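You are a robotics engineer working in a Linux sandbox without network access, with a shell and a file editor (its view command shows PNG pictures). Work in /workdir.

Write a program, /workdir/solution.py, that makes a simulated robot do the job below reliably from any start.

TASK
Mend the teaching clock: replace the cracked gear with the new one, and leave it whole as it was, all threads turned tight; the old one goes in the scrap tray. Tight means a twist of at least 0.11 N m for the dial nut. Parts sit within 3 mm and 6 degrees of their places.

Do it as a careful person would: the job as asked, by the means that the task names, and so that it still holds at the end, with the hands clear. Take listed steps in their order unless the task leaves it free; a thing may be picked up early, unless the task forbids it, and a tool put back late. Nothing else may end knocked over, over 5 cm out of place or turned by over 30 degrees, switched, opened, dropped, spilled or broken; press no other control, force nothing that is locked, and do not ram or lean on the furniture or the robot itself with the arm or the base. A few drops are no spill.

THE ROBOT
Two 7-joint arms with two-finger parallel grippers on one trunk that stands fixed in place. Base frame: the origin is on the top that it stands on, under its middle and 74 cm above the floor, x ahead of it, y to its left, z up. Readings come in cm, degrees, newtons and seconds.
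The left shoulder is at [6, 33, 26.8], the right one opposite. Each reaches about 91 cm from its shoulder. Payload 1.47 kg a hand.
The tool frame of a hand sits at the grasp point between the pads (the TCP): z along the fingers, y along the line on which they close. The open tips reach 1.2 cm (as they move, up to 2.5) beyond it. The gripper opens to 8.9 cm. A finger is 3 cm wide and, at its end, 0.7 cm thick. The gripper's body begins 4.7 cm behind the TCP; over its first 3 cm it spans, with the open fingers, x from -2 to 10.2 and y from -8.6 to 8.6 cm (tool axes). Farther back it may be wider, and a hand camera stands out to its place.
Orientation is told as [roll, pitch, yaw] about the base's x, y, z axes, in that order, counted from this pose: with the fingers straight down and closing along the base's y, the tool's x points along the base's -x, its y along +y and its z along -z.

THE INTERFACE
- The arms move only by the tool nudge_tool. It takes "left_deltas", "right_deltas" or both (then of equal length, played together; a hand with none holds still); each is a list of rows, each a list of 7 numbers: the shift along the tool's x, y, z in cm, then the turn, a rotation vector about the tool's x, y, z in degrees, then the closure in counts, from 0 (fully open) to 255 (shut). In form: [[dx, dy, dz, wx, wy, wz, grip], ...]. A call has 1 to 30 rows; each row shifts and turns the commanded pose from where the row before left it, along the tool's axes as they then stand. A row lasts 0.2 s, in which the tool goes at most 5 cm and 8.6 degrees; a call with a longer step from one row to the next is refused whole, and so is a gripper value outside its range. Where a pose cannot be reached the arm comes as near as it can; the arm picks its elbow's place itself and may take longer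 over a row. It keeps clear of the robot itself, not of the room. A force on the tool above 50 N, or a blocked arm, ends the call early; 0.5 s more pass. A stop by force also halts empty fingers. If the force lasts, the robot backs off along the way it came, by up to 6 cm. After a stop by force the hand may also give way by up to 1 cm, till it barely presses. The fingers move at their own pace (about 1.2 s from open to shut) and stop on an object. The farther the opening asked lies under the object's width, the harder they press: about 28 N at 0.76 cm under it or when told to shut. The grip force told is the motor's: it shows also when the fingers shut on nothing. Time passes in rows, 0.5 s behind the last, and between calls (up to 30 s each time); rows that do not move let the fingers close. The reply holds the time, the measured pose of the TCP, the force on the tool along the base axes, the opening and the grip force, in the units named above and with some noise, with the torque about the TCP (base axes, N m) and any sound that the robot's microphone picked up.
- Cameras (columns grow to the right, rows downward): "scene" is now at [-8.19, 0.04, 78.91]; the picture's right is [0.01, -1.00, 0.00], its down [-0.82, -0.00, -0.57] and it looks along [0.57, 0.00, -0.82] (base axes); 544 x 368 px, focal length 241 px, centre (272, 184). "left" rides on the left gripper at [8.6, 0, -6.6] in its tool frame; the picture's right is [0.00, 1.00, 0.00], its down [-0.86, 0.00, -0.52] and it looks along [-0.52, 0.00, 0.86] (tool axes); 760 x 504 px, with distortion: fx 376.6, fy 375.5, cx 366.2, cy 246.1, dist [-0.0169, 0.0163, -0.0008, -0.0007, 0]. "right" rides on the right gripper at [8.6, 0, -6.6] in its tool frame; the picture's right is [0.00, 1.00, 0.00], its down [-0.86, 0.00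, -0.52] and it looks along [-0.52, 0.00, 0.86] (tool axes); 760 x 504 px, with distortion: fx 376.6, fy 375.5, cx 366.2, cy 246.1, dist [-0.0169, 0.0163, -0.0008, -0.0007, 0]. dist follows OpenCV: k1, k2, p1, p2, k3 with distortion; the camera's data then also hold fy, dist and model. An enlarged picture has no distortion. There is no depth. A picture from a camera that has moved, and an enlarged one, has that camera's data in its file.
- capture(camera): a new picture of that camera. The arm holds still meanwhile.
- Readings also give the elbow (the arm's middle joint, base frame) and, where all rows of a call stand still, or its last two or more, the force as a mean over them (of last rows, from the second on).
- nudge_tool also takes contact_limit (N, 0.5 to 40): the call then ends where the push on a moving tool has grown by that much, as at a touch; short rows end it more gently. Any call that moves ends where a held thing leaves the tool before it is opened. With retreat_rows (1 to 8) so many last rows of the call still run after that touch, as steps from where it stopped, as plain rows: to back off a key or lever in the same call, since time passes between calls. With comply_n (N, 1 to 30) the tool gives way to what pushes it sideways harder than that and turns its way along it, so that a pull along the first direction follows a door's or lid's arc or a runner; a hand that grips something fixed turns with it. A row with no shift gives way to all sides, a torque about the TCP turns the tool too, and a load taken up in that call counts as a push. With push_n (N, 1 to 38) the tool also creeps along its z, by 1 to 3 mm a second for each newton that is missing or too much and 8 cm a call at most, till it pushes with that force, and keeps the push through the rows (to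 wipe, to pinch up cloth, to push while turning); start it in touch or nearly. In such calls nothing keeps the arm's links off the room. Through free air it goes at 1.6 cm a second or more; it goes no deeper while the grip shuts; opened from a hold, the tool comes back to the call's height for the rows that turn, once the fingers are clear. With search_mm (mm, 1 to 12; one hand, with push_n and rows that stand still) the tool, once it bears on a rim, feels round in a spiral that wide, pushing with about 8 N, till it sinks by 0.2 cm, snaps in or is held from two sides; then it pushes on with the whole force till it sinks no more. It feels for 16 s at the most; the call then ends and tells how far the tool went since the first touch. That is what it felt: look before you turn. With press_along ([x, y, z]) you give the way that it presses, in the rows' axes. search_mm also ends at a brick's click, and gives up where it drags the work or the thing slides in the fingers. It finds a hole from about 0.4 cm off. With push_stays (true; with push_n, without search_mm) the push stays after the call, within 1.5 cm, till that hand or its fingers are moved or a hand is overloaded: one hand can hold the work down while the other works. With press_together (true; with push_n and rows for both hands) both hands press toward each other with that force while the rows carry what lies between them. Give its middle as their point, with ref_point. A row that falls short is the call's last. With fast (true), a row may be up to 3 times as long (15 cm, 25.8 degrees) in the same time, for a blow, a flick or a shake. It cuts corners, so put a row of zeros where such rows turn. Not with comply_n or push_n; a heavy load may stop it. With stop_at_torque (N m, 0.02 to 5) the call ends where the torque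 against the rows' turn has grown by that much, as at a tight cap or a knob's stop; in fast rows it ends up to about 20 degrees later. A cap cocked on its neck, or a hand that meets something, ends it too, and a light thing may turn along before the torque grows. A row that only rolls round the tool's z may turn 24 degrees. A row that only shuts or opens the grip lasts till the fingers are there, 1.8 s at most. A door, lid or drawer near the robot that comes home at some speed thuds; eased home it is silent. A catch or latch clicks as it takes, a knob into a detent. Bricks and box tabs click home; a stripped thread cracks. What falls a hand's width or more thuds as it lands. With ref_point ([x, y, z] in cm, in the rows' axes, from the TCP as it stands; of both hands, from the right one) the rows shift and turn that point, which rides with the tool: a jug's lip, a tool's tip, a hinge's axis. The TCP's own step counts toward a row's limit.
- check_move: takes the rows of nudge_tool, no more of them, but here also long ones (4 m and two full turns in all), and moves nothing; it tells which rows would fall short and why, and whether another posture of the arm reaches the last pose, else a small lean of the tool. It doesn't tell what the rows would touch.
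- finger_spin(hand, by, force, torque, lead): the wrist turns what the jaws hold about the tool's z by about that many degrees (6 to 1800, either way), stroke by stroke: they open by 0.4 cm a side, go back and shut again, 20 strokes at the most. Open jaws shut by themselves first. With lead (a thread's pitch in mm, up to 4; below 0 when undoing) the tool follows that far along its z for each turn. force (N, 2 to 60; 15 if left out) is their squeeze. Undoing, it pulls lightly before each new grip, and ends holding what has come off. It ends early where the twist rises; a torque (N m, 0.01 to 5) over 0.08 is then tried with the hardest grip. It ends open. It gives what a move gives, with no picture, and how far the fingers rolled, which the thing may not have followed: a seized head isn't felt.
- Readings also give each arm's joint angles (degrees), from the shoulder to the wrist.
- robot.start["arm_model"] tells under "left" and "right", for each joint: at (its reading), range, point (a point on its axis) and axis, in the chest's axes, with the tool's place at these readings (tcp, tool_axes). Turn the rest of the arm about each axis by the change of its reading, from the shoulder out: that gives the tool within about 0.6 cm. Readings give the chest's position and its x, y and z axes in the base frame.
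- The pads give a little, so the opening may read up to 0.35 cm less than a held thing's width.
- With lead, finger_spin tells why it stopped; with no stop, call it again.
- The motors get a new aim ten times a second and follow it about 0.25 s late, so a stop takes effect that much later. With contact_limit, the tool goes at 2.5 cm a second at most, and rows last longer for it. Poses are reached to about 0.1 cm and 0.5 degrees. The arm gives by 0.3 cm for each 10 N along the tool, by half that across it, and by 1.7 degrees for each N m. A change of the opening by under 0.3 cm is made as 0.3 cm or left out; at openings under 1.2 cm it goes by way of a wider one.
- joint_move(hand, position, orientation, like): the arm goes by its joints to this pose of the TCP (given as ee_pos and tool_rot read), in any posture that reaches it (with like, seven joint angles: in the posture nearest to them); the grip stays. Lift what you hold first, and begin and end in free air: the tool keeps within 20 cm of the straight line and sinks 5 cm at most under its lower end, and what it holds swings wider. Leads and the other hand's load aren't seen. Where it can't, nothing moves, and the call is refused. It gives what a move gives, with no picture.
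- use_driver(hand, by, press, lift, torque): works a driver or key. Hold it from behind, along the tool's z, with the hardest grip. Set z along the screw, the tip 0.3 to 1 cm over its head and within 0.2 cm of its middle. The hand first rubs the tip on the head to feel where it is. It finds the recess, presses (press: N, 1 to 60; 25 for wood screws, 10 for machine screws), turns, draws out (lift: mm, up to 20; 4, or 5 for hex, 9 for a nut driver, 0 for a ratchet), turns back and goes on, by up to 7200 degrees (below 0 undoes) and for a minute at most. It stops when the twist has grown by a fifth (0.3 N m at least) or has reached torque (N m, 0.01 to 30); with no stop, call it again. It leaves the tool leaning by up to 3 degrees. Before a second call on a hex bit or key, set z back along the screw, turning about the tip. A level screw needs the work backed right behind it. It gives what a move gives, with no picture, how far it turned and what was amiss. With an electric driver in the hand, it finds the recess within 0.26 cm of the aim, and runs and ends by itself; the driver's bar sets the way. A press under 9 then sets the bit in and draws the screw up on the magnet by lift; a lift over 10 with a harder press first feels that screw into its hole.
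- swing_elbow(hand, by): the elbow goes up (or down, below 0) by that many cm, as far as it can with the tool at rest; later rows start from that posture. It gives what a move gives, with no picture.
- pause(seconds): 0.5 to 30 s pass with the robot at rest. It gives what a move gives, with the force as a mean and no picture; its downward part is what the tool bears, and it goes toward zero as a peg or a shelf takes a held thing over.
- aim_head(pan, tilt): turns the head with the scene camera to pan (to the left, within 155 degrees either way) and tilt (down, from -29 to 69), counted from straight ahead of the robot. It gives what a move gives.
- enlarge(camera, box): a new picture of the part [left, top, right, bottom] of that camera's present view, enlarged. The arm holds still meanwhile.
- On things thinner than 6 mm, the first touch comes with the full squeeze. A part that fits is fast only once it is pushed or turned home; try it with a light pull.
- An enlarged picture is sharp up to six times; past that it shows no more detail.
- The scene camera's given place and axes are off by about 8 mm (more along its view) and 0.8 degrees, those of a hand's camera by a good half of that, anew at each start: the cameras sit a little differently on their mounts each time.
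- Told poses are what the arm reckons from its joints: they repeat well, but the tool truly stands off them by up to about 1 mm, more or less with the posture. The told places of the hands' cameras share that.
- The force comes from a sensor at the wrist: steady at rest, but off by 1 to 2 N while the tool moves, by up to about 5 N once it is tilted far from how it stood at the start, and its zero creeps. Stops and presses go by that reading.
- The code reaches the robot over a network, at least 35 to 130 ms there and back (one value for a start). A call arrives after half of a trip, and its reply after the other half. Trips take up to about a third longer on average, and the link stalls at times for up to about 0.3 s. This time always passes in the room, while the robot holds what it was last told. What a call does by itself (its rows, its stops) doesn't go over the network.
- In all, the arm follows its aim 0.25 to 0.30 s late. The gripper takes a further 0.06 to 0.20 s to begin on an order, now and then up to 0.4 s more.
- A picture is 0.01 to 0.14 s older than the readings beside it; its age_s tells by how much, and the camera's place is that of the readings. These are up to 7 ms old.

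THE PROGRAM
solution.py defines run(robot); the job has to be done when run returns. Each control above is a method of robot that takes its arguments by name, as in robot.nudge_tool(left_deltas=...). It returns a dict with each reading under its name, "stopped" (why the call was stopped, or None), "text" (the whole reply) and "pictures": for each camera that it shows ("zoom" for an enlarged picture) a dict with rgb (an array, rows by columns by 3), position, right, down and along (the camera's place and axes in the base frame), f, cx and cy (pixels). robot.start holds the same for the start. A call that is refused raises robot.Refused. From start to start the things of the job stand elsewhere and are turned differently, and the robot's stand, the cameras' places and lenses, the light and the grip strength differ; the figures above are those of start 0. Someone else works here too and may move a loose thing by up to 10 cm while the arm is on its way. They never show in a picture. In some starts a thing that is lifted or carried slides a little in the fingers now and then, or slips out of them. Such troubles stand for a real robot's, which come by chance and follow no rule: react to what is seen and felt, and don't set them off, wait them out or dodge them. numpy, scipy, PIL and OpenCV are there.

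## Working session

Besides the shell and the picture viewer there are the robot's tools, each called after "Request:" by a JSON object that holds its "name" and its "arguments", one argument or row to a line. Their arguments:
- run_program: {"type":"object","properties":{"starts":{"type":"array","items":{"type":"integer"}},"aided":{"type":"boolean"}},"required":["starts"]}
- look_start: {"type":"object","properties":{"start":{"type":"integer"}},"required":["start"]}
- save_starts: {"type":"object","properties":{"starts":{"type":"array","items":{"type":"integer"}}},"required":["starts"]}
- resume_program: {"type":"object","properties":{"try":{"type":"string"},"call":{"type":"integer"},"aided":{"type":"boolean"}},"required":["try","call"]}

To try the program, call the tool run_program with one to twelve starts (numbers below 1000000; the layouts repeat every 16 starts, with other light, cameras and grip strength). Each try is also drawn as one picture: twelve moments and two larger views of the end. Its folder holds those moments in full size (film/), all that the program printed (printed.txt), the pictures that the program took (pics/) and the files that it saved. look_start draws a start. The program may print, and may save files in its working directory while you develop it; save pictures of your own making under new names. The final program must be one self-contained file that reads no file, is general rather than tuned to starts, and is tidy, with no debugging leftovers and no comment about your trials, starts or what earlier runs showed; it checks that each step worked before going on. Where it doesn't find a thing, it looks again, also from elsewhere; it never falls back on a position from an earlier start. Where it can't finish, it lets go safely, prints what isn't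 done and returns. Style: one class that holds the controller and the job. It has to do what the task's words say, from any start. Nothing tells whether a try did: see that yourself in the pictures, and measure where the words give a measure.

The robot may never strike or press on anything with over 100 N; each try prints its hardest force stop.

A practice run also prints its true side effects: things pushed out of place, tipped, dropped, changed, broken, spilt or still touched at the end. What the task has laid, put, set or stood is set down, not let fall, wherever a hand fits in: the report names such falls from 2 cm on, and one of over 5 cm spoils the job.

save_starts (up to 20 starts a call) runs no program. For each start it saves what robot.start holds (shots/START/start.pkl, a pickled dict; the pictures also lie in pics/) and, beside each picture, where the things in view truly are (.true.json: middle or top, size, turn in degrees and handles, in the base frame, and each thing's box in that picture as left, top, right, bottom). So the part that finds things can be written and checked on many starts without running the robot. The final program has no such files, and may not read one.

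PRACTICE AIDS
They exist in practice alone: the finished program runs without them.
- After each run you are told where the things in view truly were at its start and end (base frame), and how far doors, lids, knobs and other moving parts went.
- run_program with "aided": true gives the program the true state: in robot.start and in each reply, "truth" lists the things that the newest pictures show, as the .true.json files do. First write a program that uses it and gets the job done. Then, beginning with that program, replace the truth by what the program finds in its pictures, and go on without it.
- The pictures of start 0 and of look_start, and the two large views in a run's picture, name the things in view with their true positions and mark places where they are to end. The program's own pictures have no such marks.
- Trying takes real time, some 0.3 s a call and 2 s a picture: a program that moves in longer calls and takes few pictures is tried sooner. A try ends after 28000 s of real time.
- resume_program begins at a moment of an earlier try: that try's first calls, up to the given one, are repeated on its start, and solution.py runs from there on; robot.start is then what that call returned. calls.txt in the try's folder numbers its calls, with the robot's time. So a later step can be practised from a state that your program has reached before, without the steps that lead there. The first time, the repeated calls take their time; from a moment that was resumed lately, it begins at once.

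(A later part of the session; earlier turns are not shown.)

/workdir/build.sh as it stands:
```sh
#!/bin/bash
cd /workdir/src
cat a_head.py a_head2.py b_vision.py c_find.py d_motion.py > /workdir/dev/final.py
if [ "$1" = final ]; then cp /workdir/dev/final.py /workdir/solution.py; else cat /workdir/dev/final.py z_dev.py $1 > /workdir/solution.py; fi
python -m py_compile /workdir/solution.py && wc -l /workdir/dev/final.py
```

Request:
{"name": "run_program", "arguments": {
  "starts": [64,65,66,67,68,69,70,71,72,74,76,78],
  "aided": true
}}

```text
start 64: the program ran to its end; ended at 126 s after 77 calls; force stops 0; side effects: none; picture: runs/020_start64/film.png
truly, at the start (base frame, cm): teaching clock dial middle [46.6, -6.0, 4.5], turned 41.0 degrees; new gear middle [65.2, 0.8, 1.9], turned 41.0 degrees; hour hand middle [47.7, -5.1, 4.9], turned 41.0 degrees; minute hand middle [43.9, -2.9, 6.3], turned 131.0 degrees; dial nut middle [46.6, -6.0, 7.8], turned 41.0 degrees; cracked gear middle [49.3, -9.2, 3.9], turned 41.0 degrees; scrap tray top [23.2, -15.6, 1.2], turned 41.0 degrees; leaflet middle [21.7, 22.0, 13.3], turned 51.0 degrees; clock lesson board middle [46.6, -6.0, 0.9], turned 41.0 degrees; scrap tray middle [23.2, -15.6, 1.9], turned 41.0 degrees
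truly, at the end (base frame, cm): teaching clock dial middle [46.6, -6.0, 4.5], turned 41.0 degrees; new gear middle [65.2, 0.8, 1.9], turned 41.0 degrees; hour hand middle [47.6, -5.1, 4.9], turned 41.0 degrees; minute hand middle [43.9, -3.0, 6.2], turned 131.0 degrees; dial nut middle [35.4, -18.2, 1.4], turned -143.0 degrees; cracked gear middle [49.3, -9.2, 3.9], turned 41.0 degrees; scrap tray top [23.2, -15.6, 1.2], turned 41.0 degrees; scrap tray middle [23.2, -15.6, 1.9], turned 41.0 degrees; clock lesson board middle [46.6, -6.0, 0.9], turned 41.0 degrees; leaflet middle [21.7, 22.0, 13.3], turned 51.0 degrees
^
  File "solution.py", line 1410, in next_step
    self.put_away(self.stack[-1])
    ~~~~~~~~~~~~~^^^^^^^^^^^^^^^^
  File "solution.py", line 1491, in g
    if name in ("put_away", "put_on", "note_loss"): _STATES[_N[0]] = _pickle.dumps({a: b for a, b in m.__dict__.items() if a not in ("robot", "state") and not callable(b)})
                                                                     ~~~~~~~~~~~~~^^^^^^^^^^^^^^^^^^^^^^^^^^^^^^^^^^^^^^^^^^^^^^^^^^^^^^^^^^^^^^^^^^^^^^^^^^^^^^^^^^^^^^^^^^
_pickle.PicklingError: Can't pickle <class '<run_path>.Grip'>: import of module '<run_path>' failed

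start 65: the program ran to its end; ended at 126 s after 76 calls; force stops 0; side effects: none; picture: runs/020_start65/film.png
truly, at the start (base frame, cm): teaching clock dial middle [49.4, -5.8, 4.5], turned 91.0 degrees; new gear middle [56.0, 12.8, 1.9], turned 91.0 degrees; hour hand middle [49.3, -4.3, 4.9], turned 91.0 degrees; minute hand middle [45.3, -5.9, 6.3], turned -179.0 degrees; dial nut middle [49.4, -5.8, 7.8], turned 91.0 degrees; cracked gear middle [53.6, -5.7, 3.9], turned 91.0 degrees; scrap tray top [41.8, -29.9, 1.2], turned 91.0 degrees; leaflet middle [20.8, 0.8, 13.3], turned 91.0 degrees; scrap tray middle [41.8, -29.9, 1.9], turned 91.0 degrees; clock lesson board middle [49.4, -5.8, 0.9], turned 91.0 degrees
truly, at the end (base frame, cm): teaching clock dial middle [49.4, -5.8, 4.5], turned 91.0 degrees; new gear middle [56.0, 12.8, 1.9], turned 91.0 degrees; hour hand middle [49.3, -4.3, 4.9], turned 91.0 degrees; minute hand middle [45.3, -5.9, 6.2], turned -179.0 degrees; dial nut middle [52.6, -21.7, 1.4], turned -106.0 degrees; cracked gear middle [53.6, -5.7, 3.9], turned 91.0 degrees; scrap tray top [41.8, -29.9, 1.2], turned 91.0 degrees; scrap tray middle [41.8, -29.9, 1.9], turned 91.0 degrees; clock lesson board middle [49.4, -5.8, 0.9], turned 91.0 degrees; leaflet middle [20.8, 0.8, 13.3], turned 91.0 degrees
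^
  File "solution.py", line 1410, in next_step
    self.put_away(self.stack[-1])
    ~~~~~~~~~~~~~^^^^^^^^^^^^^^^^
  File "solution.py", line 1491, in g
    if name in ("put_away", "put_on", "note_loss"): _STATES[_N[0]] = _pickle.dumps({a: b for a, b in m.__dict__.items() if a not in ("robot", "state") and not callable(b)})
                                                                     ~~~~~~~~~~~~~^^^^^^^^^^^^^^^^^^^^^^^^^^^^^^^^^^^^^^^^^^^^^^^^^^^^^^^^^^^^^^^^^^^^^^^^^^^^^^^^^^^^^^^^^^
_pickle.PicklingError: Can't pickle <class '<run_path>.Grip'>: import of module '<run_path>' failed

start 66: the program ran to its end; ended at 125 s after 77 calls; force stops 0; side effects: none; picture: runs/020_start66/film.png
truly, at the start (base frame, cm): teaching clock dial middle [51.1, -21.6, 4.5], turned -1.0 degrees; new gear middle [69.5, -28.9, 1.9], turned -1.0 degrees; hour hand middle [52.5, -21.7, 4.9], turned -1.0 degrees; minute hand middle [51.2, -17.6, 6.3], turned 89.0 degrees; dial nut middle [51.1, -21.6, 7.8], turned -1.0 degrees; cracked gear middle [51.0, -25.8, 3.9], turned -1.0 degrees; scrap tray top [27.2, -13.3, 1.2], turned -1.0 degrees; leaflet middle [34.2, 11.7, 13.3], turned -8.0 degrees; scrap tray middle [27.2, -13.3, 1.9], turned -1.0 degrees; clock lesson board middle [51.1, -21.6, 0.9], turned -1.0 degrees
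truly, at the end (base frame, cm): teaching clock dial middle [51.1, -21.6, 4.5], turned -1.0 degrees; new gear middle [69.5, -28.9, 1.9], turned -1.0 degrees; hour hand middle [52.5, -21.6, 4.9], turned -1.0 degrees; minute hand middle [51.1, -17.6, 6.2], turned 89.0 degrees; dial nut middle [34.9, -23.0, 1.4], turned 156.0 degrees; cracked gear middle [51.0, -25.8, 3.9], turned -1.0 degrees; scrap tray top [27.2, -13.2, 1.2], turned -1.0 degrees; scrap tray middle [27.2, -13.2, 1.9], turned -1.0 degrees; clock lesson board middle [51.1, -21.6, 0.9], turned -1.0 degrees; leaflet middle [34.2, 11.7, 13.3], turned -8.0 degrees
^
  File "solution.py", line 1410, in next_step
    self.put_away(self.stack[-1])
    ~~~~~~~~~~~~~^^^^^^^^^^^^^^^^
  File "solution.py", line 1491, in g
    if name in ("put_away", "put_on", "note_loss"): _STATES[_N[0]] = _pickle.dumps({a: b for a, b in m.__dict__.items() if a not in ("robot", "state") and not callable(b)})
                                                                     ~~~~~~~~~~~~~^^^^^^^^^^^^^^^^^^^^^^^^^^^^^^^^^^^^^^^^^^^^^^^^^^^^^^^^^^^^^^^^^^^^^^^^^^^^^^^^^^^^^^^^^^
_pickle.PicklingError: Can't pickle <class '<run_path>.Grip'>: import of module '<run_path>' failed

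start 67: the program ran to its end; ended at 126 s after 77 calls; force stops 0; side effects: none; picture: runs/020_start67/film.png
truly, at the start (base frame, cm): teaching clock dial middle [40.2, 2.2, 4.5], turned 137.0 degrees; new gear middle [31.4, 20.0, 1.9], turned 137.0 degrees; hour hand middle [39.1, 3.2, 4.9], turned 137.0 degrees; minute hand middle [37.4, -0.8, 6.3], turned -133.0 degrees; dial nut middle [40.2, 2.2, 7.8], turned 137.0 degrees; cracked gear middle [43.1, 5.3, 3.9], turned 137.0 degrees; scrap tray top [52.3, -20.0, 1.2], turned 137.0 degrees; scrap tray middle [52.3, -20.0, 1.9], turned 137.0 degrees; clock lesson board middle [40.2, 2.2, 0.9], turned 137.0 degrees
truly, at the end (base frame, cm): teaching clock dial middle [40.2, 2.2, 4.5], turned 137.0 degrees; new gear middle [31.4, 20.0, 1.9], turned 137.0 degrees; hour hand middle [39.1, 3.2, 4.9], turned 137.0 degrees; minute hand middle [37.4, -0.7, 6.2], turned -133.0 degrees; dial nut middle [54.0, -6.3, 1.4], turned -66.0 degrees; cracked gear middle [43.0, 5.3, 3.9], turned 137.0 degrees; scrap tray top [52.3, -20.0, 1.2], turned 137.0 degrees; scrap tray middle [52.3, -20.0, 1.9], turned 137.0 degrees; clock lesson board middle [40.2, 2.2, 0.9], turned 137.0 degrees
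^
  File "solution.py", line 1410, in next_step
    self.put_away(self.stack[-1])
    ~~~~~~~~~~~~~^^^^^^^^^^^^^^^^
  File "solution.py", line 1491, in g
    if name in ("put_away", "put_on", "note_loss"): _STATES[_N[0]] = _pickle.dumps({a: b for a, b in m.__dict__.items() if a not in ("robot", "state") and not callable(b)})
                                                                     ~~~~~~~~~~~~~^^^^^^^^^^^^^^^^^^^^^^^^^^^^^^^^^^^^^^^^^^^^^^^^^^^^^^^^^^^^^^^^^^^^^^^^^^^^^^^^^^^^^^^^^^
_pickle.PicklingError: Can't pickle <class '<run_path>.Grip'>: import of module '<run_path>' failed

start 68: the program ran to its end; ended at 122 s after 68 calls; force stops 0; side effects: none; picture: runs/020_start68/film.png
truly, at the start (base frame, cm): teaching clock dial middle [51.9, -20.4, 4.5], turned 4.0 degrees; new gear middle [70.8, -26.1, 1.9], turned 4.0 degrees; hour hand middle [53.3, -20.3, 4.9], turned 4.0 degrees; minute hand middle [51.6, -16.3, 6.3], turned 94.0 degrees; dial nut middle [51.9, -20.4, 7.8], turned 4.0 degrees; cracked gear middle [52.2, -24.6, 3.9], turned 4.0 degrees; scrap tray top [27.4, -14.0, 1.2], turned 4.0 degrees; leaflet middle [37.6, 9.7, 13.3], turned -3.0 degrees; clock lesson board middle [51.9, -20.4, 0.9], turned 4.0 degrees; scrap tray middle [27.4, -14.0, 1.9], turned 4.0 degrees
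truly, at the end (base frame, cm): teaching clock dial middle [51.8, -20.4, 4.5], turned 4.0 degrees; new gear middle [70.8, -26.1, 1.9], turned 4.0 degrees; hour hand middle [53.3, -20.3, 4.9], turned 4.0 degrees; minute hand middle [51.6, -16.4, 6.2], turned 94.0 degrees; dial nut middle [43.6, -23.5, 3.4], turned 154.0 degrees; cracked gear middle [52.1, -24.6, 3.9], turned 4.0 degrees; scrap tray top [27.4, -14.0, 1.2], turned 4.0 degrees; scrap tray middle [27.4, -14.0, 1.9], turned 4.0 degrees; clock lesson board middle [51.9, -20.4, 0.9], turned 4.0 degrees; leaflet middle [37.6, 9.7, 13.3], turned -3.0 degrees
()
    ~~~~~~~~~~~~~~~~~~~~~~~^^
  File "solution.py", line 1454, in mend
    self.note_loss()
    ~~~~~~~~~~~~~~^^
  File "solution.py", line 1491, in g
    if name in ("put_away", "put_on", "note_loss"): _STATES[_N[0]] = _pickle.dumps({a: b for a, b in m.__dict__.items() if a not in ("robot", "state") and not callable(b)})
                                                                     ~~~~~~~~~~~~~^^^^^^^^^^^^^^^^^^^^^^^^^^^^^^^^^^^^^^^^^^^^^^^^^^^^^^^^^^^^^^^^^^^^^^^^^^^^^^^^^^^^^^^^^^
_pickle.PicklingError: Can't pickle <class '<run_path>.Grip'>: import of module '<run_path>' failed

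start 69: the program ran to its end; ended at 127 s after 77 calls; force stops 0; side effects: none; picture: runs/020_start69/film.png
truly, at the start (base frame, cm): teaching clock dial middle [58.8, -21.3, 4.5], turned 6.0 degrees; new gear middle [78.0, -26.2, 1.9], turned 6.0 degrees; hour hand middle [60.3, -21.1, 4.9], turned 6.0 degrees; minute hand middle [58.4, -17.2, 6.3], turned 96.0 degrees; dial nut middle [58.8, -21.3, 7.8], turned 6.0 degrees; cracked gear middle [59.3, -25.4, 3.9], turned 6.0 degrees; scrap tray top [34.1, -16.0, 1.2], turned 6.0 degrees; leaflet middle [37.8, 13.2, 13.3], turned -11.0 degrees; scrap tray middle [34.1, -16.0, 1.9], turned 6.0 degrees; clock lesson board middle [58.8, -21.3, 0.9], turned 6.0 degrees
truly, at the end (base frame, cm): teaching clock dial middle [58.9, -21.3, 4.5], turned 6.0 degrees; new gear middle [78.0, -26.2, 1.9], turned 6.0 degrees; hour hand middle [60.3, -21.1, 4.9], turned 6.0 degrees; minute hand middle [58.4, -17.3, 6.2], turned 96.0 degrees; dial nut middle [43.1, -25.6, 1.4], turned 180.0 degrees; cracked gear middle [59.3, -25.5, 3.9], turned 6.0 degrees; scrap tray top [34.1, -16.0, 1.2], turned 6.0 degrees; scrap tray middle [34.1, -16.0, 1.9], turned 6.0 degrees; clock lesson board middle [58.8, -21.3, 0.9], turned 6.0 degrees; leaflet middle [37.8, 13.2, 13.3], turned -11.0 degrees
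^
  File "solution.py", line 1410, in next_step
    self.put_away(self.stack[-1])
    ~~~~~~~~~~~~~^^^^^^^^^^^^^^^^
  File "solution.py", line 1491, in g
    if name in ("put_away", "put_on", "note_loss"): _STATES[_N[0]] = _pickle.dumps({a: b for a, b in m.__dict__.items() if a not in ("robot", "state") and not callable(b)})
                                                                     ~~~~~~~~~~~~~^^^^^^^^^^^^^^^^^^^^^^^^^^^^^^^^^^^^^^^^^^^^^^^^^^^^^^^^^^^^^^^^^^^^^^^^^^^^^^^^^^^^^^^^^^
_pickle.PicklingError: Can't pickle <class '<run_path>.Grip'>: import of module '<run_path>' failed

start 70: the program ran to its end; ended at 129 s after 77 calls; force stops 0; side effects: none; picture: runs/020_start70/film.png
truly, at the start (base frame, cm): teaching clock dial middle [42.2, -10.2, 4.5], turned 44.0 degrees; new gear middle [60.4, -2.3, 1.9], turned 44.0 degrees; hour hand middle [43.3, -9.2, 4.9], turned 44.0 degrees; minute hand middle [39.4, -7.3, 6.3], turned 134.0 degrees; dial nut middle [42.2, -10.2, 7.8], turned 44.0 degrees; cracked gear middle [45.2, -13.2, 3.9], turned 44.0 degrees; scrap tray top [19.5, -21.2, 1.2], turned 44.0 degrees; leaflet middle [22.7, 19.6, 13.3], turned 62.0 degrees; clock lesson board middle [42.2, -10.2, 0.9], turned 44.0 degrees; scrap tray middle [19.5, -21.2, 1.9], turned 44.0 degrees
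truly, at the end (base frame, cm): teaching clock dial middle [42.2, -10.2, 4.5], turned 44.0 degrees; new gear middle [60.4, -2.3, 1.9], turned 44.0 degrees; hour hand middle [43.3, -9.2, 4.9], turned 44.0 degrees; minute hand middle [39.4, -7.3, 6.2], turned 134.0 degrees; dial nut middle [35.2, -24.9, 1.4], turned -151.0 degrees; cracked gear middle [45.2, -13.2, 3.9], turned 44.0 degrees; scrap tray top [19.5, -21.2, 1.2], turned 44.0 degrees; scrap tray middle [19.5, -21.2, 1.9], turned 44.0 degrees; clock lesson board middle [42.2, -10.2, 0.9], turned 44.0 degrees
^
  File "solution.py", line 1410, in next_step
    self.put_away(self.stack[-1])
    ~~~~~~~~~~~~~^^^^^^^^^^^^^^^^
  File "solution.py", line 1491, in g
    if name in ("put_away", "put_on", "note_loss"): _STATES[_N[0]] = _pickle.dumps({a: b for a, b in m.__dict__.items() if a not in ("robot", "state") and not callable(b)})
                                                                     ~~~~~~~~~~~~~^^^^^^^^^^^^^^^^^^^^^^^^^^^^^^^^^^^^^^^^^^^^^^^^^^^^^^^^^^^^^^^^^^^^^^^^^^^^^^^^^^^^^^^^^^
_pickle.PicklingError: Can't pickle <class '<run_path>.Grip'>: import of module '<run_path>' failed

start 71: the program ran to its end; ended at 128 s after 77 calls; force stops 0; side effects: none; picture: runs/020_start71/film.png
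truly, at the start (base frame, cm): teaching clock dial middle [49.1, -20.0, 4.5], turned 7.0 degrees; new gear middle [68.3, -24.9, 1.9], turned 7.0 degrees; hour hand middle [50.6, -19.9, 4.9], turned 7.0 degrees; minute hand middle [48.7, -16.0, 6.3], turned 97.0 degrees; dial nut middle [49.1, -20.0, 7.8], turned 7.0 degrees; cracked gear middle [49.6, -24.2, 3.9], turned 7.0 degrees; scrap tray top [24.4, -14.8, 1.2], turned 7.0 degrees; leaflet middle [35.2, 15.7, 13.3], turned -11.0 degrees; clock lesson board middle [49.1, -20.0, 0.9], turned 7.0 degrees; scrap tray middle [24.4, -14.8, 1.9], turned 7.0 degrees
truly, at the end (base frame, cm): teaching clock dial middle [49.1, -20.0, 4.5], turned 7.0 degrees; new gear middle [68.3, -24.9, 1.9], turned 7.0 degrees; hour hand middle [50.6, -19.9, 4.9], turned 7.0 degrees; minute hand middle [48.7, -16.0, 6.2], turned 97.0 degrees; dial nut middle [37.6, -31.7, 1.4], turned -176.0 degrees; cracked gear middle [49.6, -24.2, 3.9], turned 7.0 degrees; scrap tray top [24.4, -14.8, 1.2], turned 7.0 degrees; clock lesson board middle [49.1, -20.0, 0.9], turned 7.0 degrees; scrap tray middle [24.4, -14.8, 1.9], turned 7.0 degrees; leaflet middle [35.2, 15.7, 13.3], turned -11.0 degrees
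^
  File "solution.py", line 1410, in next_step
    self.put_away(self.stack[-1])
    ~~~~~~~~~~~~~^^^^^^^^^^^^^^^^
  File "solution.py", line 1491, in g
    if name in ("put_away", "put_on", "note_loss"): _STATES[_N[0]] = _pickle.dumps({a: b for a, b in m.__dict__.items() if a not in ("robot", "state") and not callable(b)})
                                                                     ~~~~~~~~~~~~~^^^^^^^^^^^^^^^^^^^^^^^^^^^^^^^^^^^^^^^^^^^^^^^^^^^^^^^^^^^^^^^^^^^^^^^^^^^^^^^^^^^^^^^^^^
_pickle.PicklingError: Can't pickle <class '<run_path>.Grip'>: import of module '<run_path>' failed

start 72: the program ran to its end; ended at 122 s after 77 calls; force stops 0; side effects: none; picture: runs/020_start72/film.png
truly, at the start (base frame, cm): teaching clock dial middle [44.9, 2.2, 4.5], turned 49.0 degrees; new gear middle [62.2, 11.7, 1.9], turned 49.0 degrees; hour hand middle [45.8, 3.3, 4.9], turned 49.0 degrees; minute hand middle [41.8, 4.8, 6.3], turned 139.0 degrees; dial nut middle [44.9, 2.2, 7.8], turned 49.0 degrees; cracked gear middle [48.1, -0.6, 3.9], turned 49.0 degrees; scrap tray top [23.2, -10.9, 1.2], turned 49.0 degrees; leaflet middle [28.5, 30.5, 13.3], turned 46.0 degrees; clock lesson board middle [44.9, 2.2, 0.9], turned 49.0 degrees; scrap tray middle [23.2, -10.9, 1.9], turned 49.0 degrees
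truly, at the end (base frame, cm): teaching clock dial middle [44.8, 2.2, 4.5], turned 49.0 degrees; new gear middle [62.2, 11.7, 1.9], turned 49.0 degrees; hour hand middle [45.8, 3.3, 4.9], turned 49.0 degrees; minute hand middle [41.8, 4.8, 6.2], turned 139.0 degrees; dial nut middle [37.7, -12.3, 1.4], turned -151.0 degrees; cracked gear middle [48.0, -0.5, 3.9], turned 49.0 degrees; scrap tray top [23.2, -10.8, 1.2], turned 49.0 degrees; scrap tray middle [23.2, -10.8, 1.9], turned 49.0 degrees; clock lesson board middle [44.8, 2.2, 0.9], turned 49.0 degrees; leaflet middle [28.5, 30.5, 13.3], turned 46.0 degrees
^
  File "solution.py", line 1410, in next_step
    self.put_away(self.stack[-1])
    ~~~~~~~~~~~~~^^^^^^^^^^^^^^^^
  File "solution.py", line 1491, in g
    if name in ("put_away", "put_on", "note_loss"): _STATES[_N[0]] = _pickle.dumps({a: b for a, b in m.__dict__.items() if a not in ("robot", "state") and not callable(b)})
                                                                     ~~~~~~~~~~~~~^^^^^^^^^^^^^^^^^^^^^^^^^^^^^^^^^^^^^^^^^^^^^^^^^^^^^^^^^^^^^^^^^^^^^^^^^^^^^^^^^^^^^^^^^^
_pickle.PicklingError: Can't pickle <class '<run_path>.Grip'>: import of module '<run_path>' failed

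start 74: the program ran to its end; ended at 128 s after 77 calls; force stops 0; side effects: none; picture: runs/020_start74/film.png
truly, at the start (base frame, cm): teaching clock dial middle [50.2, -23.8, 4.5], turned -3.0 degrees; new gear middle [68.3, -31.9, 1.9], turned -3.0 degrees; hour hand middle [51.6, -23.9, 4.9], turned -3.0 degrees; minute hand middle [50.4, -19.7, 6.3], turned 87.0 degrees; dial nut middle [50.2, -23.8, 7.8], turned -3.0 degrees; cracked gear middle [50.0, -28.0, 3.9], turned -3.0 degrees; scrap tray top [26.7, -14.4, 1.2], turned -3.0 degrees; leaflet middle [26.5, 12.6, 13.3], turned 1.0 degrees; clock lesson board middle [50.2, -23.8, 0.9], turned -3.0 degrees; scrap tray middle [26.7, -14.4, 1.9], turned -3.0 degrees
truly, at the end (base frame, cm): teaching clock dial middle [50.1, -23.8, 4.5], turned -3.0 degrees; new gear middle [68.3, -31.9, 1.9], turned -3.0 degrees; hour hand middle [51.5, -23.9, 4.9], turned -3.0 degrees; minute hand middle [50.3, -19.8, 6.2], turned 87.0 degrees; dial nut middle [36.7, -33.1, 1.4], turned 154.0 degrees; cracked gear middle [49.9, -28.0, 3.9], turned -3.0 degrees; scrap tray top [26.7, -14.4, 1.2], turned -3.0 degrees; clock lesson board middle [50.2, -23.8, 0.9], turned -3.0 degrees; scrap tray middle [26.7, -14.4, 1.9], turned -3.0 degrees
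^
  File "solution.py", line 1410, in next_step
    self.put_away(self.stack[-1])
    ~~~~~~~~~~~~~^^^^^^^^^^^^^^^^
  File "solution.py", line 1491, in g
    if name in ("put_away", "put_on", "note_loss"): _STATES[_N[0]] = _pickle.dumps({a: b for a, b in m.__dict__.items() if a not in ("robot", "state") and not callable(b)})
                                                                     ~~~~~~~~~~~~~^^^^^^^^^^^^^^^^^^^^^^^^^^^^^^^^^^^^^^^^^^^^^^^^^^^^^^^^^^^^^^^^^^^^^^^^^^^^^^^^^^^^^^^^^^
_pickle.PicklingError: Can't pickle <class '<run_path>.Grip'>: import of module '<run_path>' failed

start 76: the program ran to its end; ended at 124 s after 77 calls; force stops 0; side effects: none; picture: runs/020_start76/film.png
truly, at the start (base frame, cm): teaching clock dial middle [36.9, 2.8, 4.5], turned 135.0 degrees; new gear middle [28.9, 20.9, 1.9], turned 135.0 degrees; hour hand middle [35.9, 3.8, 4.9], turned 135.0 degrees; minute hand middle [34.0, 0.0, 6.3], turned -135.0 degrees; dial nut middle [36.9, 2.8, 7.8], turned 135.0 degrees; cracked gear middle [39.9, 5.8, 3.9], turned 135.0 degrees; scrap tray top [48.1, -19.9, 1.2], turned 135.0 degrees; scrap tray middle [48.1, -19.9, 1.9], turned 135.0 degrees; clock lesson board middle [36.9, 2.8, 0.9], turned 135.0 degrees; leaflet middle [21.6, -24.4, 13.3], turned 136.0 degrees
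truly, at the end (base frame, cm): teaching clock dial middle [36.9, 2.8, 4.5], turned 135.0 degrees; new gear middle [28.9, 20.9, 1.9], turned 135.0 degrees; hour hand middle [35.8, 3.9, 4.9], turned 135.0 degrees; minute hand middle [34.0, 0.0, 6.2], turned -135.0 degrees; dial nut middle [53.2, 1.1, 1.4], turned -57.0 degrees; cracked gear middle [39.8, 5.8, 3.9], turned 135.0 degrees; scrap tray top [48.1, -19.9, 1.2], turned 135.0 degrees; clock lesson board middle [36.9, 2.8, 0.9], turned 135.0 degrees; scrap tray middle [48.1, -19.9, 1.9], turned 135.0 degrees; leaflet middle [21.6, -24.4, 13.3], turned 136.0 degrees
^
  File "solution.py", line 1410, in next_step
    self.put_away(self.stack[-1])
    ~~~~~~~~~~~~~^^^^^^^^^^^^^^^^
  File "solution.py", line 1491, in g
    if name in ("put_away", "put_on", "note_loss"): _STATES[_N[0]] = _pickle.dumps({a: b for a, b in m.__dict__.items() if a not in ("robot", "state") and not callable(b)})
                                                                     ~~~~~~~~~~~~~^^^^^^^^^^^^^^^^^^^^^^^^^^^^^^^^^^^^^^^^^^^^^^^^^^^^^^^^^^^^^^^^^^^^^^^^^^^^^^^^^^^^^^^^^^
_pickle.PicklingError: Can't pickle <class '<run_path>.Grip'>: import of module '<run_path>' failed

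start 78: the program ran to its end; ended at 128 s after 77 calls; force stops 0; side effects: none; picture: runs/020_start78/film.png
truly, at the start (base frame, cm): teaching clock dial middle [55.1, 5.6, 4.5], turned 50.0 degrees; new gear middle [72.5, 15.2, 1.9], turned 50.0 degrees; hour hand middle [56.1, 6.7, 4.9], turned 50.0 degrees; minute hand middle [52.0, 8.2, 6.3], turned 140.0 degrees; dial nut middle [55.1, 5.6, 7.8], turned 50.0 degrees; cracked gear middle [58.3, 2.9, 3.9], turned 50.0 degrees; scrap tray top [33.5, -7.5, 1.2], turned 50.0 degrees; leaflet middle [21.6, 20.9, 13.3], turned 54.0 degrees; clock lesson board middle [55.1, 5.6, 0.9], turned 50.0 degrees; scrap tray middle [33.5, -7.5, 1.9], turned 50.0 degrees
truly, at the end (base frame, cm): teaching clock dial middle [55.2, 5.6, 4.5], turned 50.0 degrees; new gear middle [72.5, 15.1, 1.9], turned 50.0 degrees; hour hand middle [56.1, 6.7, 4.9], turned 50.0 degrees; minute hand middle [52.1, 8.2, 6.2], turned 140.0 degrees; dial nut middle [46.1, -7.8, 1.4], turned -167.0 degrees; cracked gear middle [58.4, 2.9, 3.9], turned 50.0 degrees; scrap tray top [33.5, -7.5, 1.2], turned 50.0 degrees; scrap tray middle [33.5, -7.5, 1.9], turned 50.0 degrees; clock lesson board middle [55.2, 5.6, 0.9], turned 50.0 degrees; leaflet middle [21.6, 20.9, 13.3], turned 54.0 degrees
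^
  File "solution.py", line 1410, in next_step
    self.put_away(self.stack[-1])
    ~~~~~~~~~~~~~^^^^^^^^^^^^^^^^
  File "solution.py", line 1491, in g
    if name in ("put_away", "put_on", "note_loss"): _STATES[_N[0]] = _pickle.dumps({a: b for a, b in m.__dict__.items() if a not in ("robot", "state") and not callable(b)})
                                                                     ~~~~~~~~~~~~~^^^^^^^^^^^^^^^^^^^^^^^^^^^^^^^^^^^^^^^^^^^^^^^^^^^^^^^^^^^^^^^^^^^^^^^^^^^^^^^^^^^^^^^^^^
_pickle.PicklingError: Can't pickle <class '<run_path>.Grip'>: import of module '<run_path>' failed
```

```bash
cd /workdir; sed -i 's/a not in ("robot", "state")/a not in ("robot", "state", "taken")/' src/z_dev.py; ./build.sh /workdir/dev/xdrop.py; rm -rf runs/020_*
```

```text
1467 /workdir/dev/final.py
```

Request:
{"name": "run_program", "arguments": {
  "starts": [64,65,66,67,68,69,70,71,72,74,76,78],
  "aided": true
}}

```text
start 64: the program ran to its end; ended at 590 s after 389 calls; force stops 0; side effects: none; picture: runs/021_start64/film.png
truly, at the start (base frame, cm): teaching clock dial middle [46.6, -6.0, 4.5], turned 41.0 degrees; new gear middle [65.2, 0.8, 1.9], turned 41.0 degrees; hour hand middle [47.7, -5.1, 4.9], turned 41.0 degrees; minute hand middle [43.9, -2.9, 6.3], turned 131.0 degrees; dial nut middle [46.6, -6.0, 7.8], turned 41.0 degrees; cracked gear middle [49.3, -9.2, 3.9], turned 41.0 degrees; scrap tray top [23.2, -15.6, 1.2], turned 41.0 degrees; leaflet middle [21.7, 22.0, 13.3], turned 51.0 degrees; clock lesson board middle [46.6, -6.0, 0.9], turned 41.0 degrees; scrap tray middle [23.2, -15.6, 1.9], turned 41.0 degrees
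truly, at the end (base frame, cm): teaching clock dial middle [46.5, -6.0, 4.5], turned 41.0 degrees; new gear middle [49.3, -9.2, 3.9], turned 39.0 degrees; hour hand middle [47.6, -5.1, 4.9], turned 40.0 degrees; minute hand middle [43.9, -2.9, 6.3], turned 130.0 degrees; dial nut middle [46.5, -6.0, 7.8], turned -80.0 degrees; cracked gear middle [23.0, -15.5, 2.3], turned 42.0 degrees; scrap tray top [23.2, -15.6, 1.2], turned 41.0 degrees; clock lesson board middle [46.6, -6.0, 0.9], turned 41.0 degrees; scrap tray middle [23.2, -15.6, 1.9], turned 41.0 degrees; leaflet middle [21.7, 22.0, 13.3], turned 51.0 degrees
The clock is mended; the nut took 0.28 N m.

start 65: the program ran to its end; ended at 482 s after 309 calls; force stops 0; side effects: none; picture: runs/021_start65/film.png
truly, at the start (base frame, cm): teaching clock dial middle [49.4, -5.8, 4.5], turned 91.0 degrees; new gear middle [56.0, 12.8, 1.9], turned 91.0 degrees; hour hand middle [49.3, -4.3, 4.9], turned 91.0 degrees; minute hand middle [45.3, -5.9, 6.3], turned -179.0 degrees; dial nut middle [49.4, -5.8, 7.8], turned 91.0 degrees; cracked gear middle [53.6, -5.7, 3.9], turned 91.0 degrees; scrap tray top [41.8, -29.9, 1.2], turned 91.0 degrees; leaflet middle [20.8, 0.8, 13.3], turned 91.0 degrees; scrap tray middle [41.8, -29.9, 1.9], turned 91.0 degrees; clock lesson board middle [49.4, -5.8, 0.9], turned 91.0 degrees
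truly, at the end (base frame, cm): teaching clock dial middle [49.4, -5.8, 4.5], turned 91.0 degrees; new gear middle [53.6, -5.7, 3.9], turned 91.0 degrees; hour hand middle [49.3, -4.3, 4.9], turned 91.0 degrees; minute hand middle [45.3, -5.8, 6.3], turned -179.0 degrees; dial nut middle [49.4, -5.8, 7.8], turned -78.0 degrees; cracked gear middle [41.7, -29.9, 2.3], turned 91.0 degrees; scrap tray top [41.8, -29.9, 1.2], turned 91.0 degrees; clock lesson board middle [49.4, -5.8, 0.9], turned 91.0 degrees; leaflet middle [20.8, 0.8, 13.3], turned 91.0 degrees; scrap tray middle [41.8, -29.9, 1.9], turned 91.0 degrees
The clock is mended; the nut took 0.20 N m.

start 66: the program ran to its end; ended at 247 s after 166 calls; force stops 0; side effects: none; picture: runs/021_start66/film.png
truly, at the start (base frame, cm): teaching clock dial middle [51.1, -21.6, 4.5], turned -1.0 degrees; new gear middle [69.5, -28.9, 1.9], turned -1.0 degrees; hour hand middle [52.5, -21.7, 4.9], turned -1.0 degrees; minute hand middle [51.2, -17.6, 6.3], turned 89.0 degrees; dial nut middle [51.1, -21.6, 7.8], turned -1.0 degrees; cracked gear middle [51.0, -25.8, 3.9], turned -1.0 degrees; scrap tray top [27.2, -13.3, 1.2], turned -1.0 degrees; leaflet middle [34.2, 11.7, 13.3], turned -8.0 degrees; scrap tray middle [27.2, -13.3, 1.9], turned -1.0 degrees; clock lesson board middle [51.1, -21.6, 0.9], turned -1.0 degrees
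truly, at the end (base frame, cm): teaching clock dial middle [51.1, -21.6, 4.5], turned -1.0 degrees; new gear middle [69.5, -28.9, 1.9], turned -1.0 degrees; hour hand middle [52.5, -21.6, 4.9], turned -1.0 degrees; minute hand middle [63.4, -20.3, 1.3], turned 92.0 degrees; dial nut middle [35.1, -24.5, 1.4], turned 157.0 degrees; cracked gear middle [51.0, -25.8, 3.9], turned -1.0 degrees; scrap tray top [27.2, -13.2, 1.2], turned -1.0 degrees; clock lesson board middle [51.1, -21.6, 0.9], turned -1.0 degrees; scrap tray middle [27.2, -13.2, 1.9], turned -1.0 degrees; leaflet middle [34.2, 11.7, 13.3], turned -8.0 degrees
Not finished: the minute hand could not be gripped. Not mounted rightly: new gear, minute hand, dial nut. The cracked gear is not in the tray.

start 67: the program ran to its end; ended at 555 s after 373 calls; force stops 0; side effects: none; picture: runs/021_start67/film.png
truly, at the start (base frame, cm): teaching clock dial middle [40.2, 2.2, 4.5], turned 137.0 degrees; new gear middle [31.4, 20.0, 1.9], turned 137.0 degrees; hour hand middle [39.1, 3.2, 4.9], turned 137.0 degrees; minute hand middle [37.4, -0.8, 6.3], turned -133.0 degrees; dial nut middle [40.2, 2.2, 7.8], turned 137.0 degrees; cracked gear middle [43.1, 5.3, 3.9], turned 137.0 degrees; scrap tray top [52.3, -20.0, 1.2], turned 137.0 degrees; scrap tray middle [52.3, -20.0, 1.9], turned 137.0 degrees; clock lesson board middle [40.2, 2.2, 0.9], turned 137.0 degrees
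truly, at the end (base frame, cm): teaching clock dial middle [40.2, 2.2, 4.5], turned 137.0 degrees; new gear middle [43.1, 5.3, 3.9], turned 139.0 degrees; hour hand middle [39.2, 3.2, 4.9], turned 137.0 degrees; minute hand middle [37.5, -0.8, 6.3], turned -133.0 degrees; dial nut middle [40.2, 2.2, 7.8], turned 90.0 degrees; cracked gear middle [52.2, -20.1, 2.3], turned 136.0 degrees; scrap tray top [52.3, -20.0, 1.2], turned 137.0 degrees; clock lesson board middle [40.2, 2.2, 0.9], turned 137.0 degrees; scrap tray middle [52.3, -20.0, 1.9], turned 137.0 degrees
The clock is mended; the nut took 0.30 N m.

start 68: the program ran to its end; ended at 697 s after 460 calls; force stops 0; side effects: none; picture: runs/021_start68/film.png
truly, at the start (base frame, cm): teaching clock dial middle [51.9, -20.4, 4.5], turned 4.0 degrees; new gear middle [70.8, -26.1, 1.9], turned 4.0 degrees; hour hand middle [53.3, -20.3, 4.9], turned 4.0 degrees; minute hand middle [51.6, -16.3, 6.3], turned 94.0 degrees; dial nut middle [51.9, -20.4, 7.8], turned 4.0 degrees; cracked gear middle [52.2, -24.6, 3.9], turned 4.0 degrees; scrap tray top [27.4, -14.0, 1.2], turned 4.0 degrees; leaflet middle [37.6, 9.7, 13.3], turned -3.0 degrees; clock lesson board middle [51.9, -20.4, 0.9], turned 4.0 degrees; scrap tray middle [27.4, -14.0, 1.9], turned 4.0 degrees
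truly, at the end (base frame, cm): teaching clock dial middle [51.8, -20.4, 4.5], turned 4.0 degrees; new gear middle [52.1, -24.6, 3.9], turned 5.0 degrees; hour hand middle [53.2, -20.2, 4.9], turned 4.0 degrees; minute hand middle [51.6, -16.3, 6.3], turned 92.0 degrees; dial nut middle [51.8, -20.4, 7.8], turned 177.0 degrees; cracked gear middle [27.7, -14.2, 2.3], turned 6.0 degrees; scrap tray top [27.4, -14.0, 1.2], turned 4.0 degrees; clock lesson board middle [51.9, -20.4, 0.9], turned 4.0 degrees; scrap tray middle [27.4, -14.0, 1.9], turned 4.0 degrees; leaflet middle [37.6, 9.7, 13.3], turned -3.0 degrees
The clock is mended; the nut took 0.20 N m.

start 69: the program ran to its end; ended at 635 s after 404 calls; force stops 0; side effects: none; picture: runs/021_start69/film.png
truly, at the start (base frame, cm): teaching clock dial middle [58.8, -21.3, 4.5], turned 6.0 degrees; new gear middle [78.0, -26.2, 1.9], turned 6.0 degrees; hour hand middle [60.3, -21.1, 4.9], turned 6.0 degrees; minute hand middle [58.4, -17.2, 6.3], turned 96.0 degrees; dial nut middle [58.8, -21.3, 7.8], turned 6.0 degrees; cracked gear middle [59.3, -25.4, 3.9], turned 6.0 degrees; scrap tray top [34.1, -16.0, 1.2], turned 6.0 degrees; leaflet middle [37.8, 13.2, 13.3], turned -11.0 degrees; scrap tray middle [34.1, -16.0, 1.9], turned 6.0 degrees; clock lesson board middle [58.8, -21.3, 0.9], turned 6.0 degrees
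truly, at the end (base frame, cm): teaching clock dial middle [58.9, -21.3, 4.5], turned 6.0 degrees; new gear middle [59.3, -25.5, 3.9], turned 7.0 degrees; hour hand middle [60.3, -21.1, 4.9], turned 7.0 degrees; minute hand middle [58.3, -17.3, 6.3], turned 98.0 degrees; dial nut middle [58.9, -21.3, 7.8], turned 66.0 degrees; cracked gear middle [34.2, -16.0, 2.3], turned 7.0 degrees; scrap tray top [34.1, -16.0, 1.2], turned 6.0 degrees; clock lesson board middle [58.9, -21.3, 0.9], turned 6.0 degrees; scrap tray middle [34.1, -16.0, 1.9], turned 6.0 degrees; leaflet middle [37.8, 13.2, 13.3], turned -11.0 degrees
The clock is mended; the nut took 0.20 N m.

start 70: the program ran to its end; ended at 645 s after 412 calls; force stops 0; side effects: none; picture: runs/021_start70/film.png
truly, at the start (base frame, cm): teaching clock dial middle [42.2, -10.2, 4.5], turned 44.0 degrees; new gear middle [60.4, -2.3, 1.9], turned 44.0 degrees; hour hand middle [43.3, -9.2, 4.9], turned 44.0 degrees; minute hand middle [39.4, -7.3, 6.3], turned 134.0 degrees; dial nut middle [42.2, -10.2, 7.8], turned 44.0 degrees; cracked gear middle [45.2, -13.2, 3.9], turned 44.0 degrees; scrap tray top [19.5, -21.2, 1.2], turned 44.0 degrees; leaflet middle [22.7, 19.6, 13.3], turned 62.0 degrees; clock lesson board middle [42.2, -10.2, 0.9], turned 44.0 degrees; scrap tray middle [19.5, -21.2, 1.9], turned 44.0 degrees
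truly, at the end (base frame, cm): teaching clock dial middle [42.2, -10.2, 4.5], turned 44.0 degrees; new gear middle [45.1, -13.2, 3.9], turned 45.0 degrees; hour hand middle [43.2, -9.3, 4.9], turned 44.0 degrees; minute hand middle [39.4, -7.3, 6.3], turned 133.0 degrees; dial nut middle [42.2, -10.2, 7.8], turned -99.0 degrees; cracked gear middle [19.6, -21.1, 2.3], turned 45.0 degrees; scrap tray top [19.5, -21.2, 1.2], turned 44.0 degrees; clock lesson board middle [42.2, -10.2, 0.9], turned 44.0 degrees; scrap tray middle [19.5, -21.2, 1.9], turned 44.0 degrees; leaflet middle [22.7, 19.6, 13.3], turned 62.0 degrees
The clock is mended; the nut took 0.28 N m.

start 71: the program ran to its end; ended at 676 s after 442 calls; force stops 0; side effects: none; picture: runs/021_start71/film.png
truly, at the start (base frame, cm): teaching clock dial middle [49.1, -20.0, 4.5], turned 7.0 degrees; new gear middle [68.3, -24.9, 1.9], turned 7.0 degrees; hour hand middle [50.6, -19.9, 4.9], turned 7.0 degrees; minute hand middle [48.7, -16.0, 6.3], turned 97.0 degrees; dial nut middle [49.1, -20.0, 7.8], turned 7.0 degrees; cracked gear middle [49.6, -24.2, 3.9], turned 7.0 degrees; scrap tray top [24.4, -14.8, 1.2], turned 7.0 degrees; leaflet middle [35.2, 15.7, 13.3], turned -11.0 degrees; clock lesson board middle [49.1, -20.0, 0.9], turned 7.0 degrees; scrap tray middle [24.4, -14.8, 1.9], turned 7.0 degrees
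truly, at the end (base frame, cm): teaching clock dial middle [49.0, -20.0, 4.5], turned 7.0 degrees; new gear middle [49.5, -24.2, 3.9], turned 8.0 degrees; hour hand middle [50.4, -19.9, 4.9], turned 5.0 degrees; minute hand middle [48.6, -16.0, 6.3], turned 96.0 degrees; dial nut middle [49.0, -20.0, 7.8], turned -103.0 degrees; cracked gear middle [24.7, -14.7, 2.3], turned 8.0 degrees; scrap tray top [24.4, -14.8, 1.2], turned 7.0 degrees; clock lesson board middle [49.1, -20.0, 0.9], turned 7.0 degrees; scrap tray middle [24.4, -14.8, 1.9], turned 7.0 degrees; leaflet middle [35.2, 15.7, 13.3], turned -11.0 degrees
The clock is mended; the nut took 0.31 N m.

start 72: the program ran to its end; ended at 617 s after 428 calls; force stops 0; side effects: none; picture: runs/021_start72/film.png
truly, at the start (base frame, cm): teaching clock dial middle [44.9, 2.2, 4.5], turned 49.0 degrees; new gear middle [62.2, 11.7, 1.9], turned 49.0 degrees; hour hand middle [45.8, 3.3, 4.9], turned 49.0 degrees; minute hand middle [41.8, 4.8, 6.3], turned 139.0 degrees; dial nut middle [44.9, 2.2, 7.8], turned 49.0 degrees; cracked gear middle [48.1, -0.6, 3.9], turned 49.0 degrees; scrap tray top [23.2, -10.9, 1.2], turned 49.0 degrees; leaflet middle [28.5, 30.5, 13.3], turned 46.0 degrees; clock lesson board middle [44.9, 2.2, 0.9], turned 49.0 degrees; scrap tray middle [23.2, -10.9, 1.9], turned 49.0 degrees
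truly, at the end (base frame, cm): teaching clock dial middle [44.8, 2.2, 4.5], turned 49.0 degrees; new gear middle [48.0, -0.5, 3.9], turned 50.0 degrees; hour hand middle [45.7, 3.3, 4.9], turned 50.0 degrees; minute hand middle [41.7, 4.8, 6.3], turned 140.0 degrees; dial nut middle [44.8, 2.2, 7.8], turned 9.0 degrees; cracked gear middle [23.0, -11.0, 2.3], turned 50.0 degrees; scrap tray top [23.1, -10.8, 1.2], turned 49.0 degrees; clock lesson board middle [44.8, 2.2, 0.9], turned 49.0 degrees; scrap tray middle [23.1, -10.8, 1.9], turned 49.0 degrees; leaflet middle [28.5, 30.5, 13.3], turned 46.0 degrees
The clock is mended; the nut took 0.36 N m.

start 74: the program ran to its end; ended at 425 s after 284 calls; force stops 0; side effects: none; picture: runs/021_start74/film.png
truly, at the start (base frame, cm): teaching clock dial middle [50.2, -23.8, 4.5], turned -3.0 degrees; new gear middle [68.3, -31.9, 1.9], turned -3.0 degrees; hour hand middle [51.6, -23.9, 4.9], turned -3.0 degrees; minute hand middle [50.4, -19.7, 6.3], turned 87.0 degrees; dial nut middle [50.2, -23.8, 7.8], turned -3.0 degrees; cracked gear middle [50.0, -28.0, 3.9], turned -3.0 degrees; scrap tray top [26.7, -14.4, 1.2], turned -3.0 degrees; leaflet middle [26.5, 12.6, 13.3], turned 1.0 degrees; clock lesson board middle [50.2, -23.8, 0.9], turned -3.0 degrees; scrap tray middle [26.7, -14.4, 1.9], turned -3.0 degrees
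truly, at the end (base frame, cm): teaching clock dial middle [50.1, -23.8, 4.5], turned -3.0 degrees; new gear middle [49.9, -28.1, 3.9], turned -2.0 degrees; hour hand middle [51.6, -23.9, 4.9], turned -3.0 degrees; minute hand middle [50.4, -19.8, 6.3], turned 86.0 degrees; dial nut middle [50.1, -23.8, 7.8], turned -137.0 degrees; cracked gear middle [26.7, -14.3, 2.3], turned -3.0 degrees; scrap tray top [26.7, -14.4, 1.2], turned -3.0 degrees; clock lesson board middle [50.2, -23.8, 0.9], turned -3.0 degrees; scrap tray middle [26.7, -14.4, 1.9], turned -3.0 degrees
The clock is mended; the nut took 0.20 N m.

start 76: the program ran to its end; ended at 568 s after 375 calls; force stops 0; side effects: none; picture: runs/021_start76/film.png
truly, at the start (base frame, cm): teaching clock dial middle [36.9, 2.8, 4.5], turned 135.0 degrees; new gear middle [28.9, 20.9, 1.9], turned 135.0 degrees; hour hand middle [35.9, 3.8, 4.9], turned 135.0 degrees; minute hand middle [34.0, 0.0, 6.3], turned -135.0 degrees; dial nut middle [36.9, 2.8, 7.8], turned 135.0 degrees; cracked gear middle [39.9, 5.8, 3.9], turned 135.0 degrees; scrap tray top [48.1, -19.9, 1.2], turned 135.0 degrees; scrap tray middle [48.1, -19.9, 1.9], turned 135.0 degrees; clock lesson board middle [36.9, 2.8, 0.9], turned 135.0 degrees; leaflet middle [21.6, -24.4, 13.3], turned 136.0 degrees
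truly, at the end (base frame, cm): teaching clock dial middle [36.8, 2.8, 4.5], turned 135.0 degrees; new gear middle [39.8, 5.8, 3.9], turned 135.0 degrees; hour hand middle [35.8, 3.8, 4.9], turned 135.0 degrees; minute hand middle [33.9, 0.1, 6.3], turned -137.0 degrees; dial nut middle [36.8, 2.8, 7.8], turned -178.0 degrees; cracked gear middle [48.0, -19.9, 2.3], turned 136.0 degrees; scrap tray top [48.1, -19.9, 1.2], turned 135.0 degrees; clock lesson board middle [36.9, 2.8, 0.9], turned 135.0 degrees; leaflet middle [21.6, -24.4, 13.3], turned 136.0 degrees; scrap tray middle [48.1, -19.9, 1.9], turned 135.0 degrees
The clock is mended; the nut took 0.21 N m.

start 78: the program ran to its end; ended at 539 s after 350 calls; force stops 0; side effects: none; picture: runs/021_start78/film.png
truly, at the start (base frame, cm): teaching clock dial middle [55.1, 5.6, 4.5], turned 50.0 degrees; new gear middle [72.5, 15.2, 1.9], turned 50.0 degrees; hour hand middle [56.1, 6.7, 4.9], turned 50.0 degrees; minute hand middle [52.0, 8.2, 6.3], turned 140.0 degrees; dial nut middle [55.1, 5.6, 7.8], turned 50.0 degrees; cracked gear middle [58.3, 2.9, 3.9], turned 50.0 degrees; scrap tray top [33.5, -7.5, 1.2], turned 50.0 degrees; leaflet middle [21.6, 20.9, 13.3], turned 54.0 degrees; clock lesson board middle [55.1, 5.6, 0.9], turned 50.0 degrees; scrap tray middle [33.5, -7.5, 1.9], turned 50.0 degrees
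truly, at the end (base frame, cm): teaching clock dial middle [55.2, 5.5, 4.5], turned 50.0 degrees; new gear middle [58.5, 2.7, 3.9], turned 50.0 degrees; hour hand middle [56.2, 6.6, 4.9], turned 50.0 degrees; minute hand middle [52.1, 8.1, 6.3], turned 140.0 degrees; dial nut middle [55.2, 5.5, 7.8], turned 8.0 degrees; cracked gear middle [33.6, -7.5, 2.3], turned 48.0 degrees; scrap tray top [33.6, -7.6, 1.2], turned 50.0 degrees; clock lesson board middle [55.2, 5.5, 0.9], turned 50.0 degrees; scrap tray middle [33.6, -7.6, 1.9], turned 50.0 degrees; leaflet middle [21.6, 20.9, 13.3], turned 54.0 degrees
The clock is mended; the nut took 0.20 N m.
```

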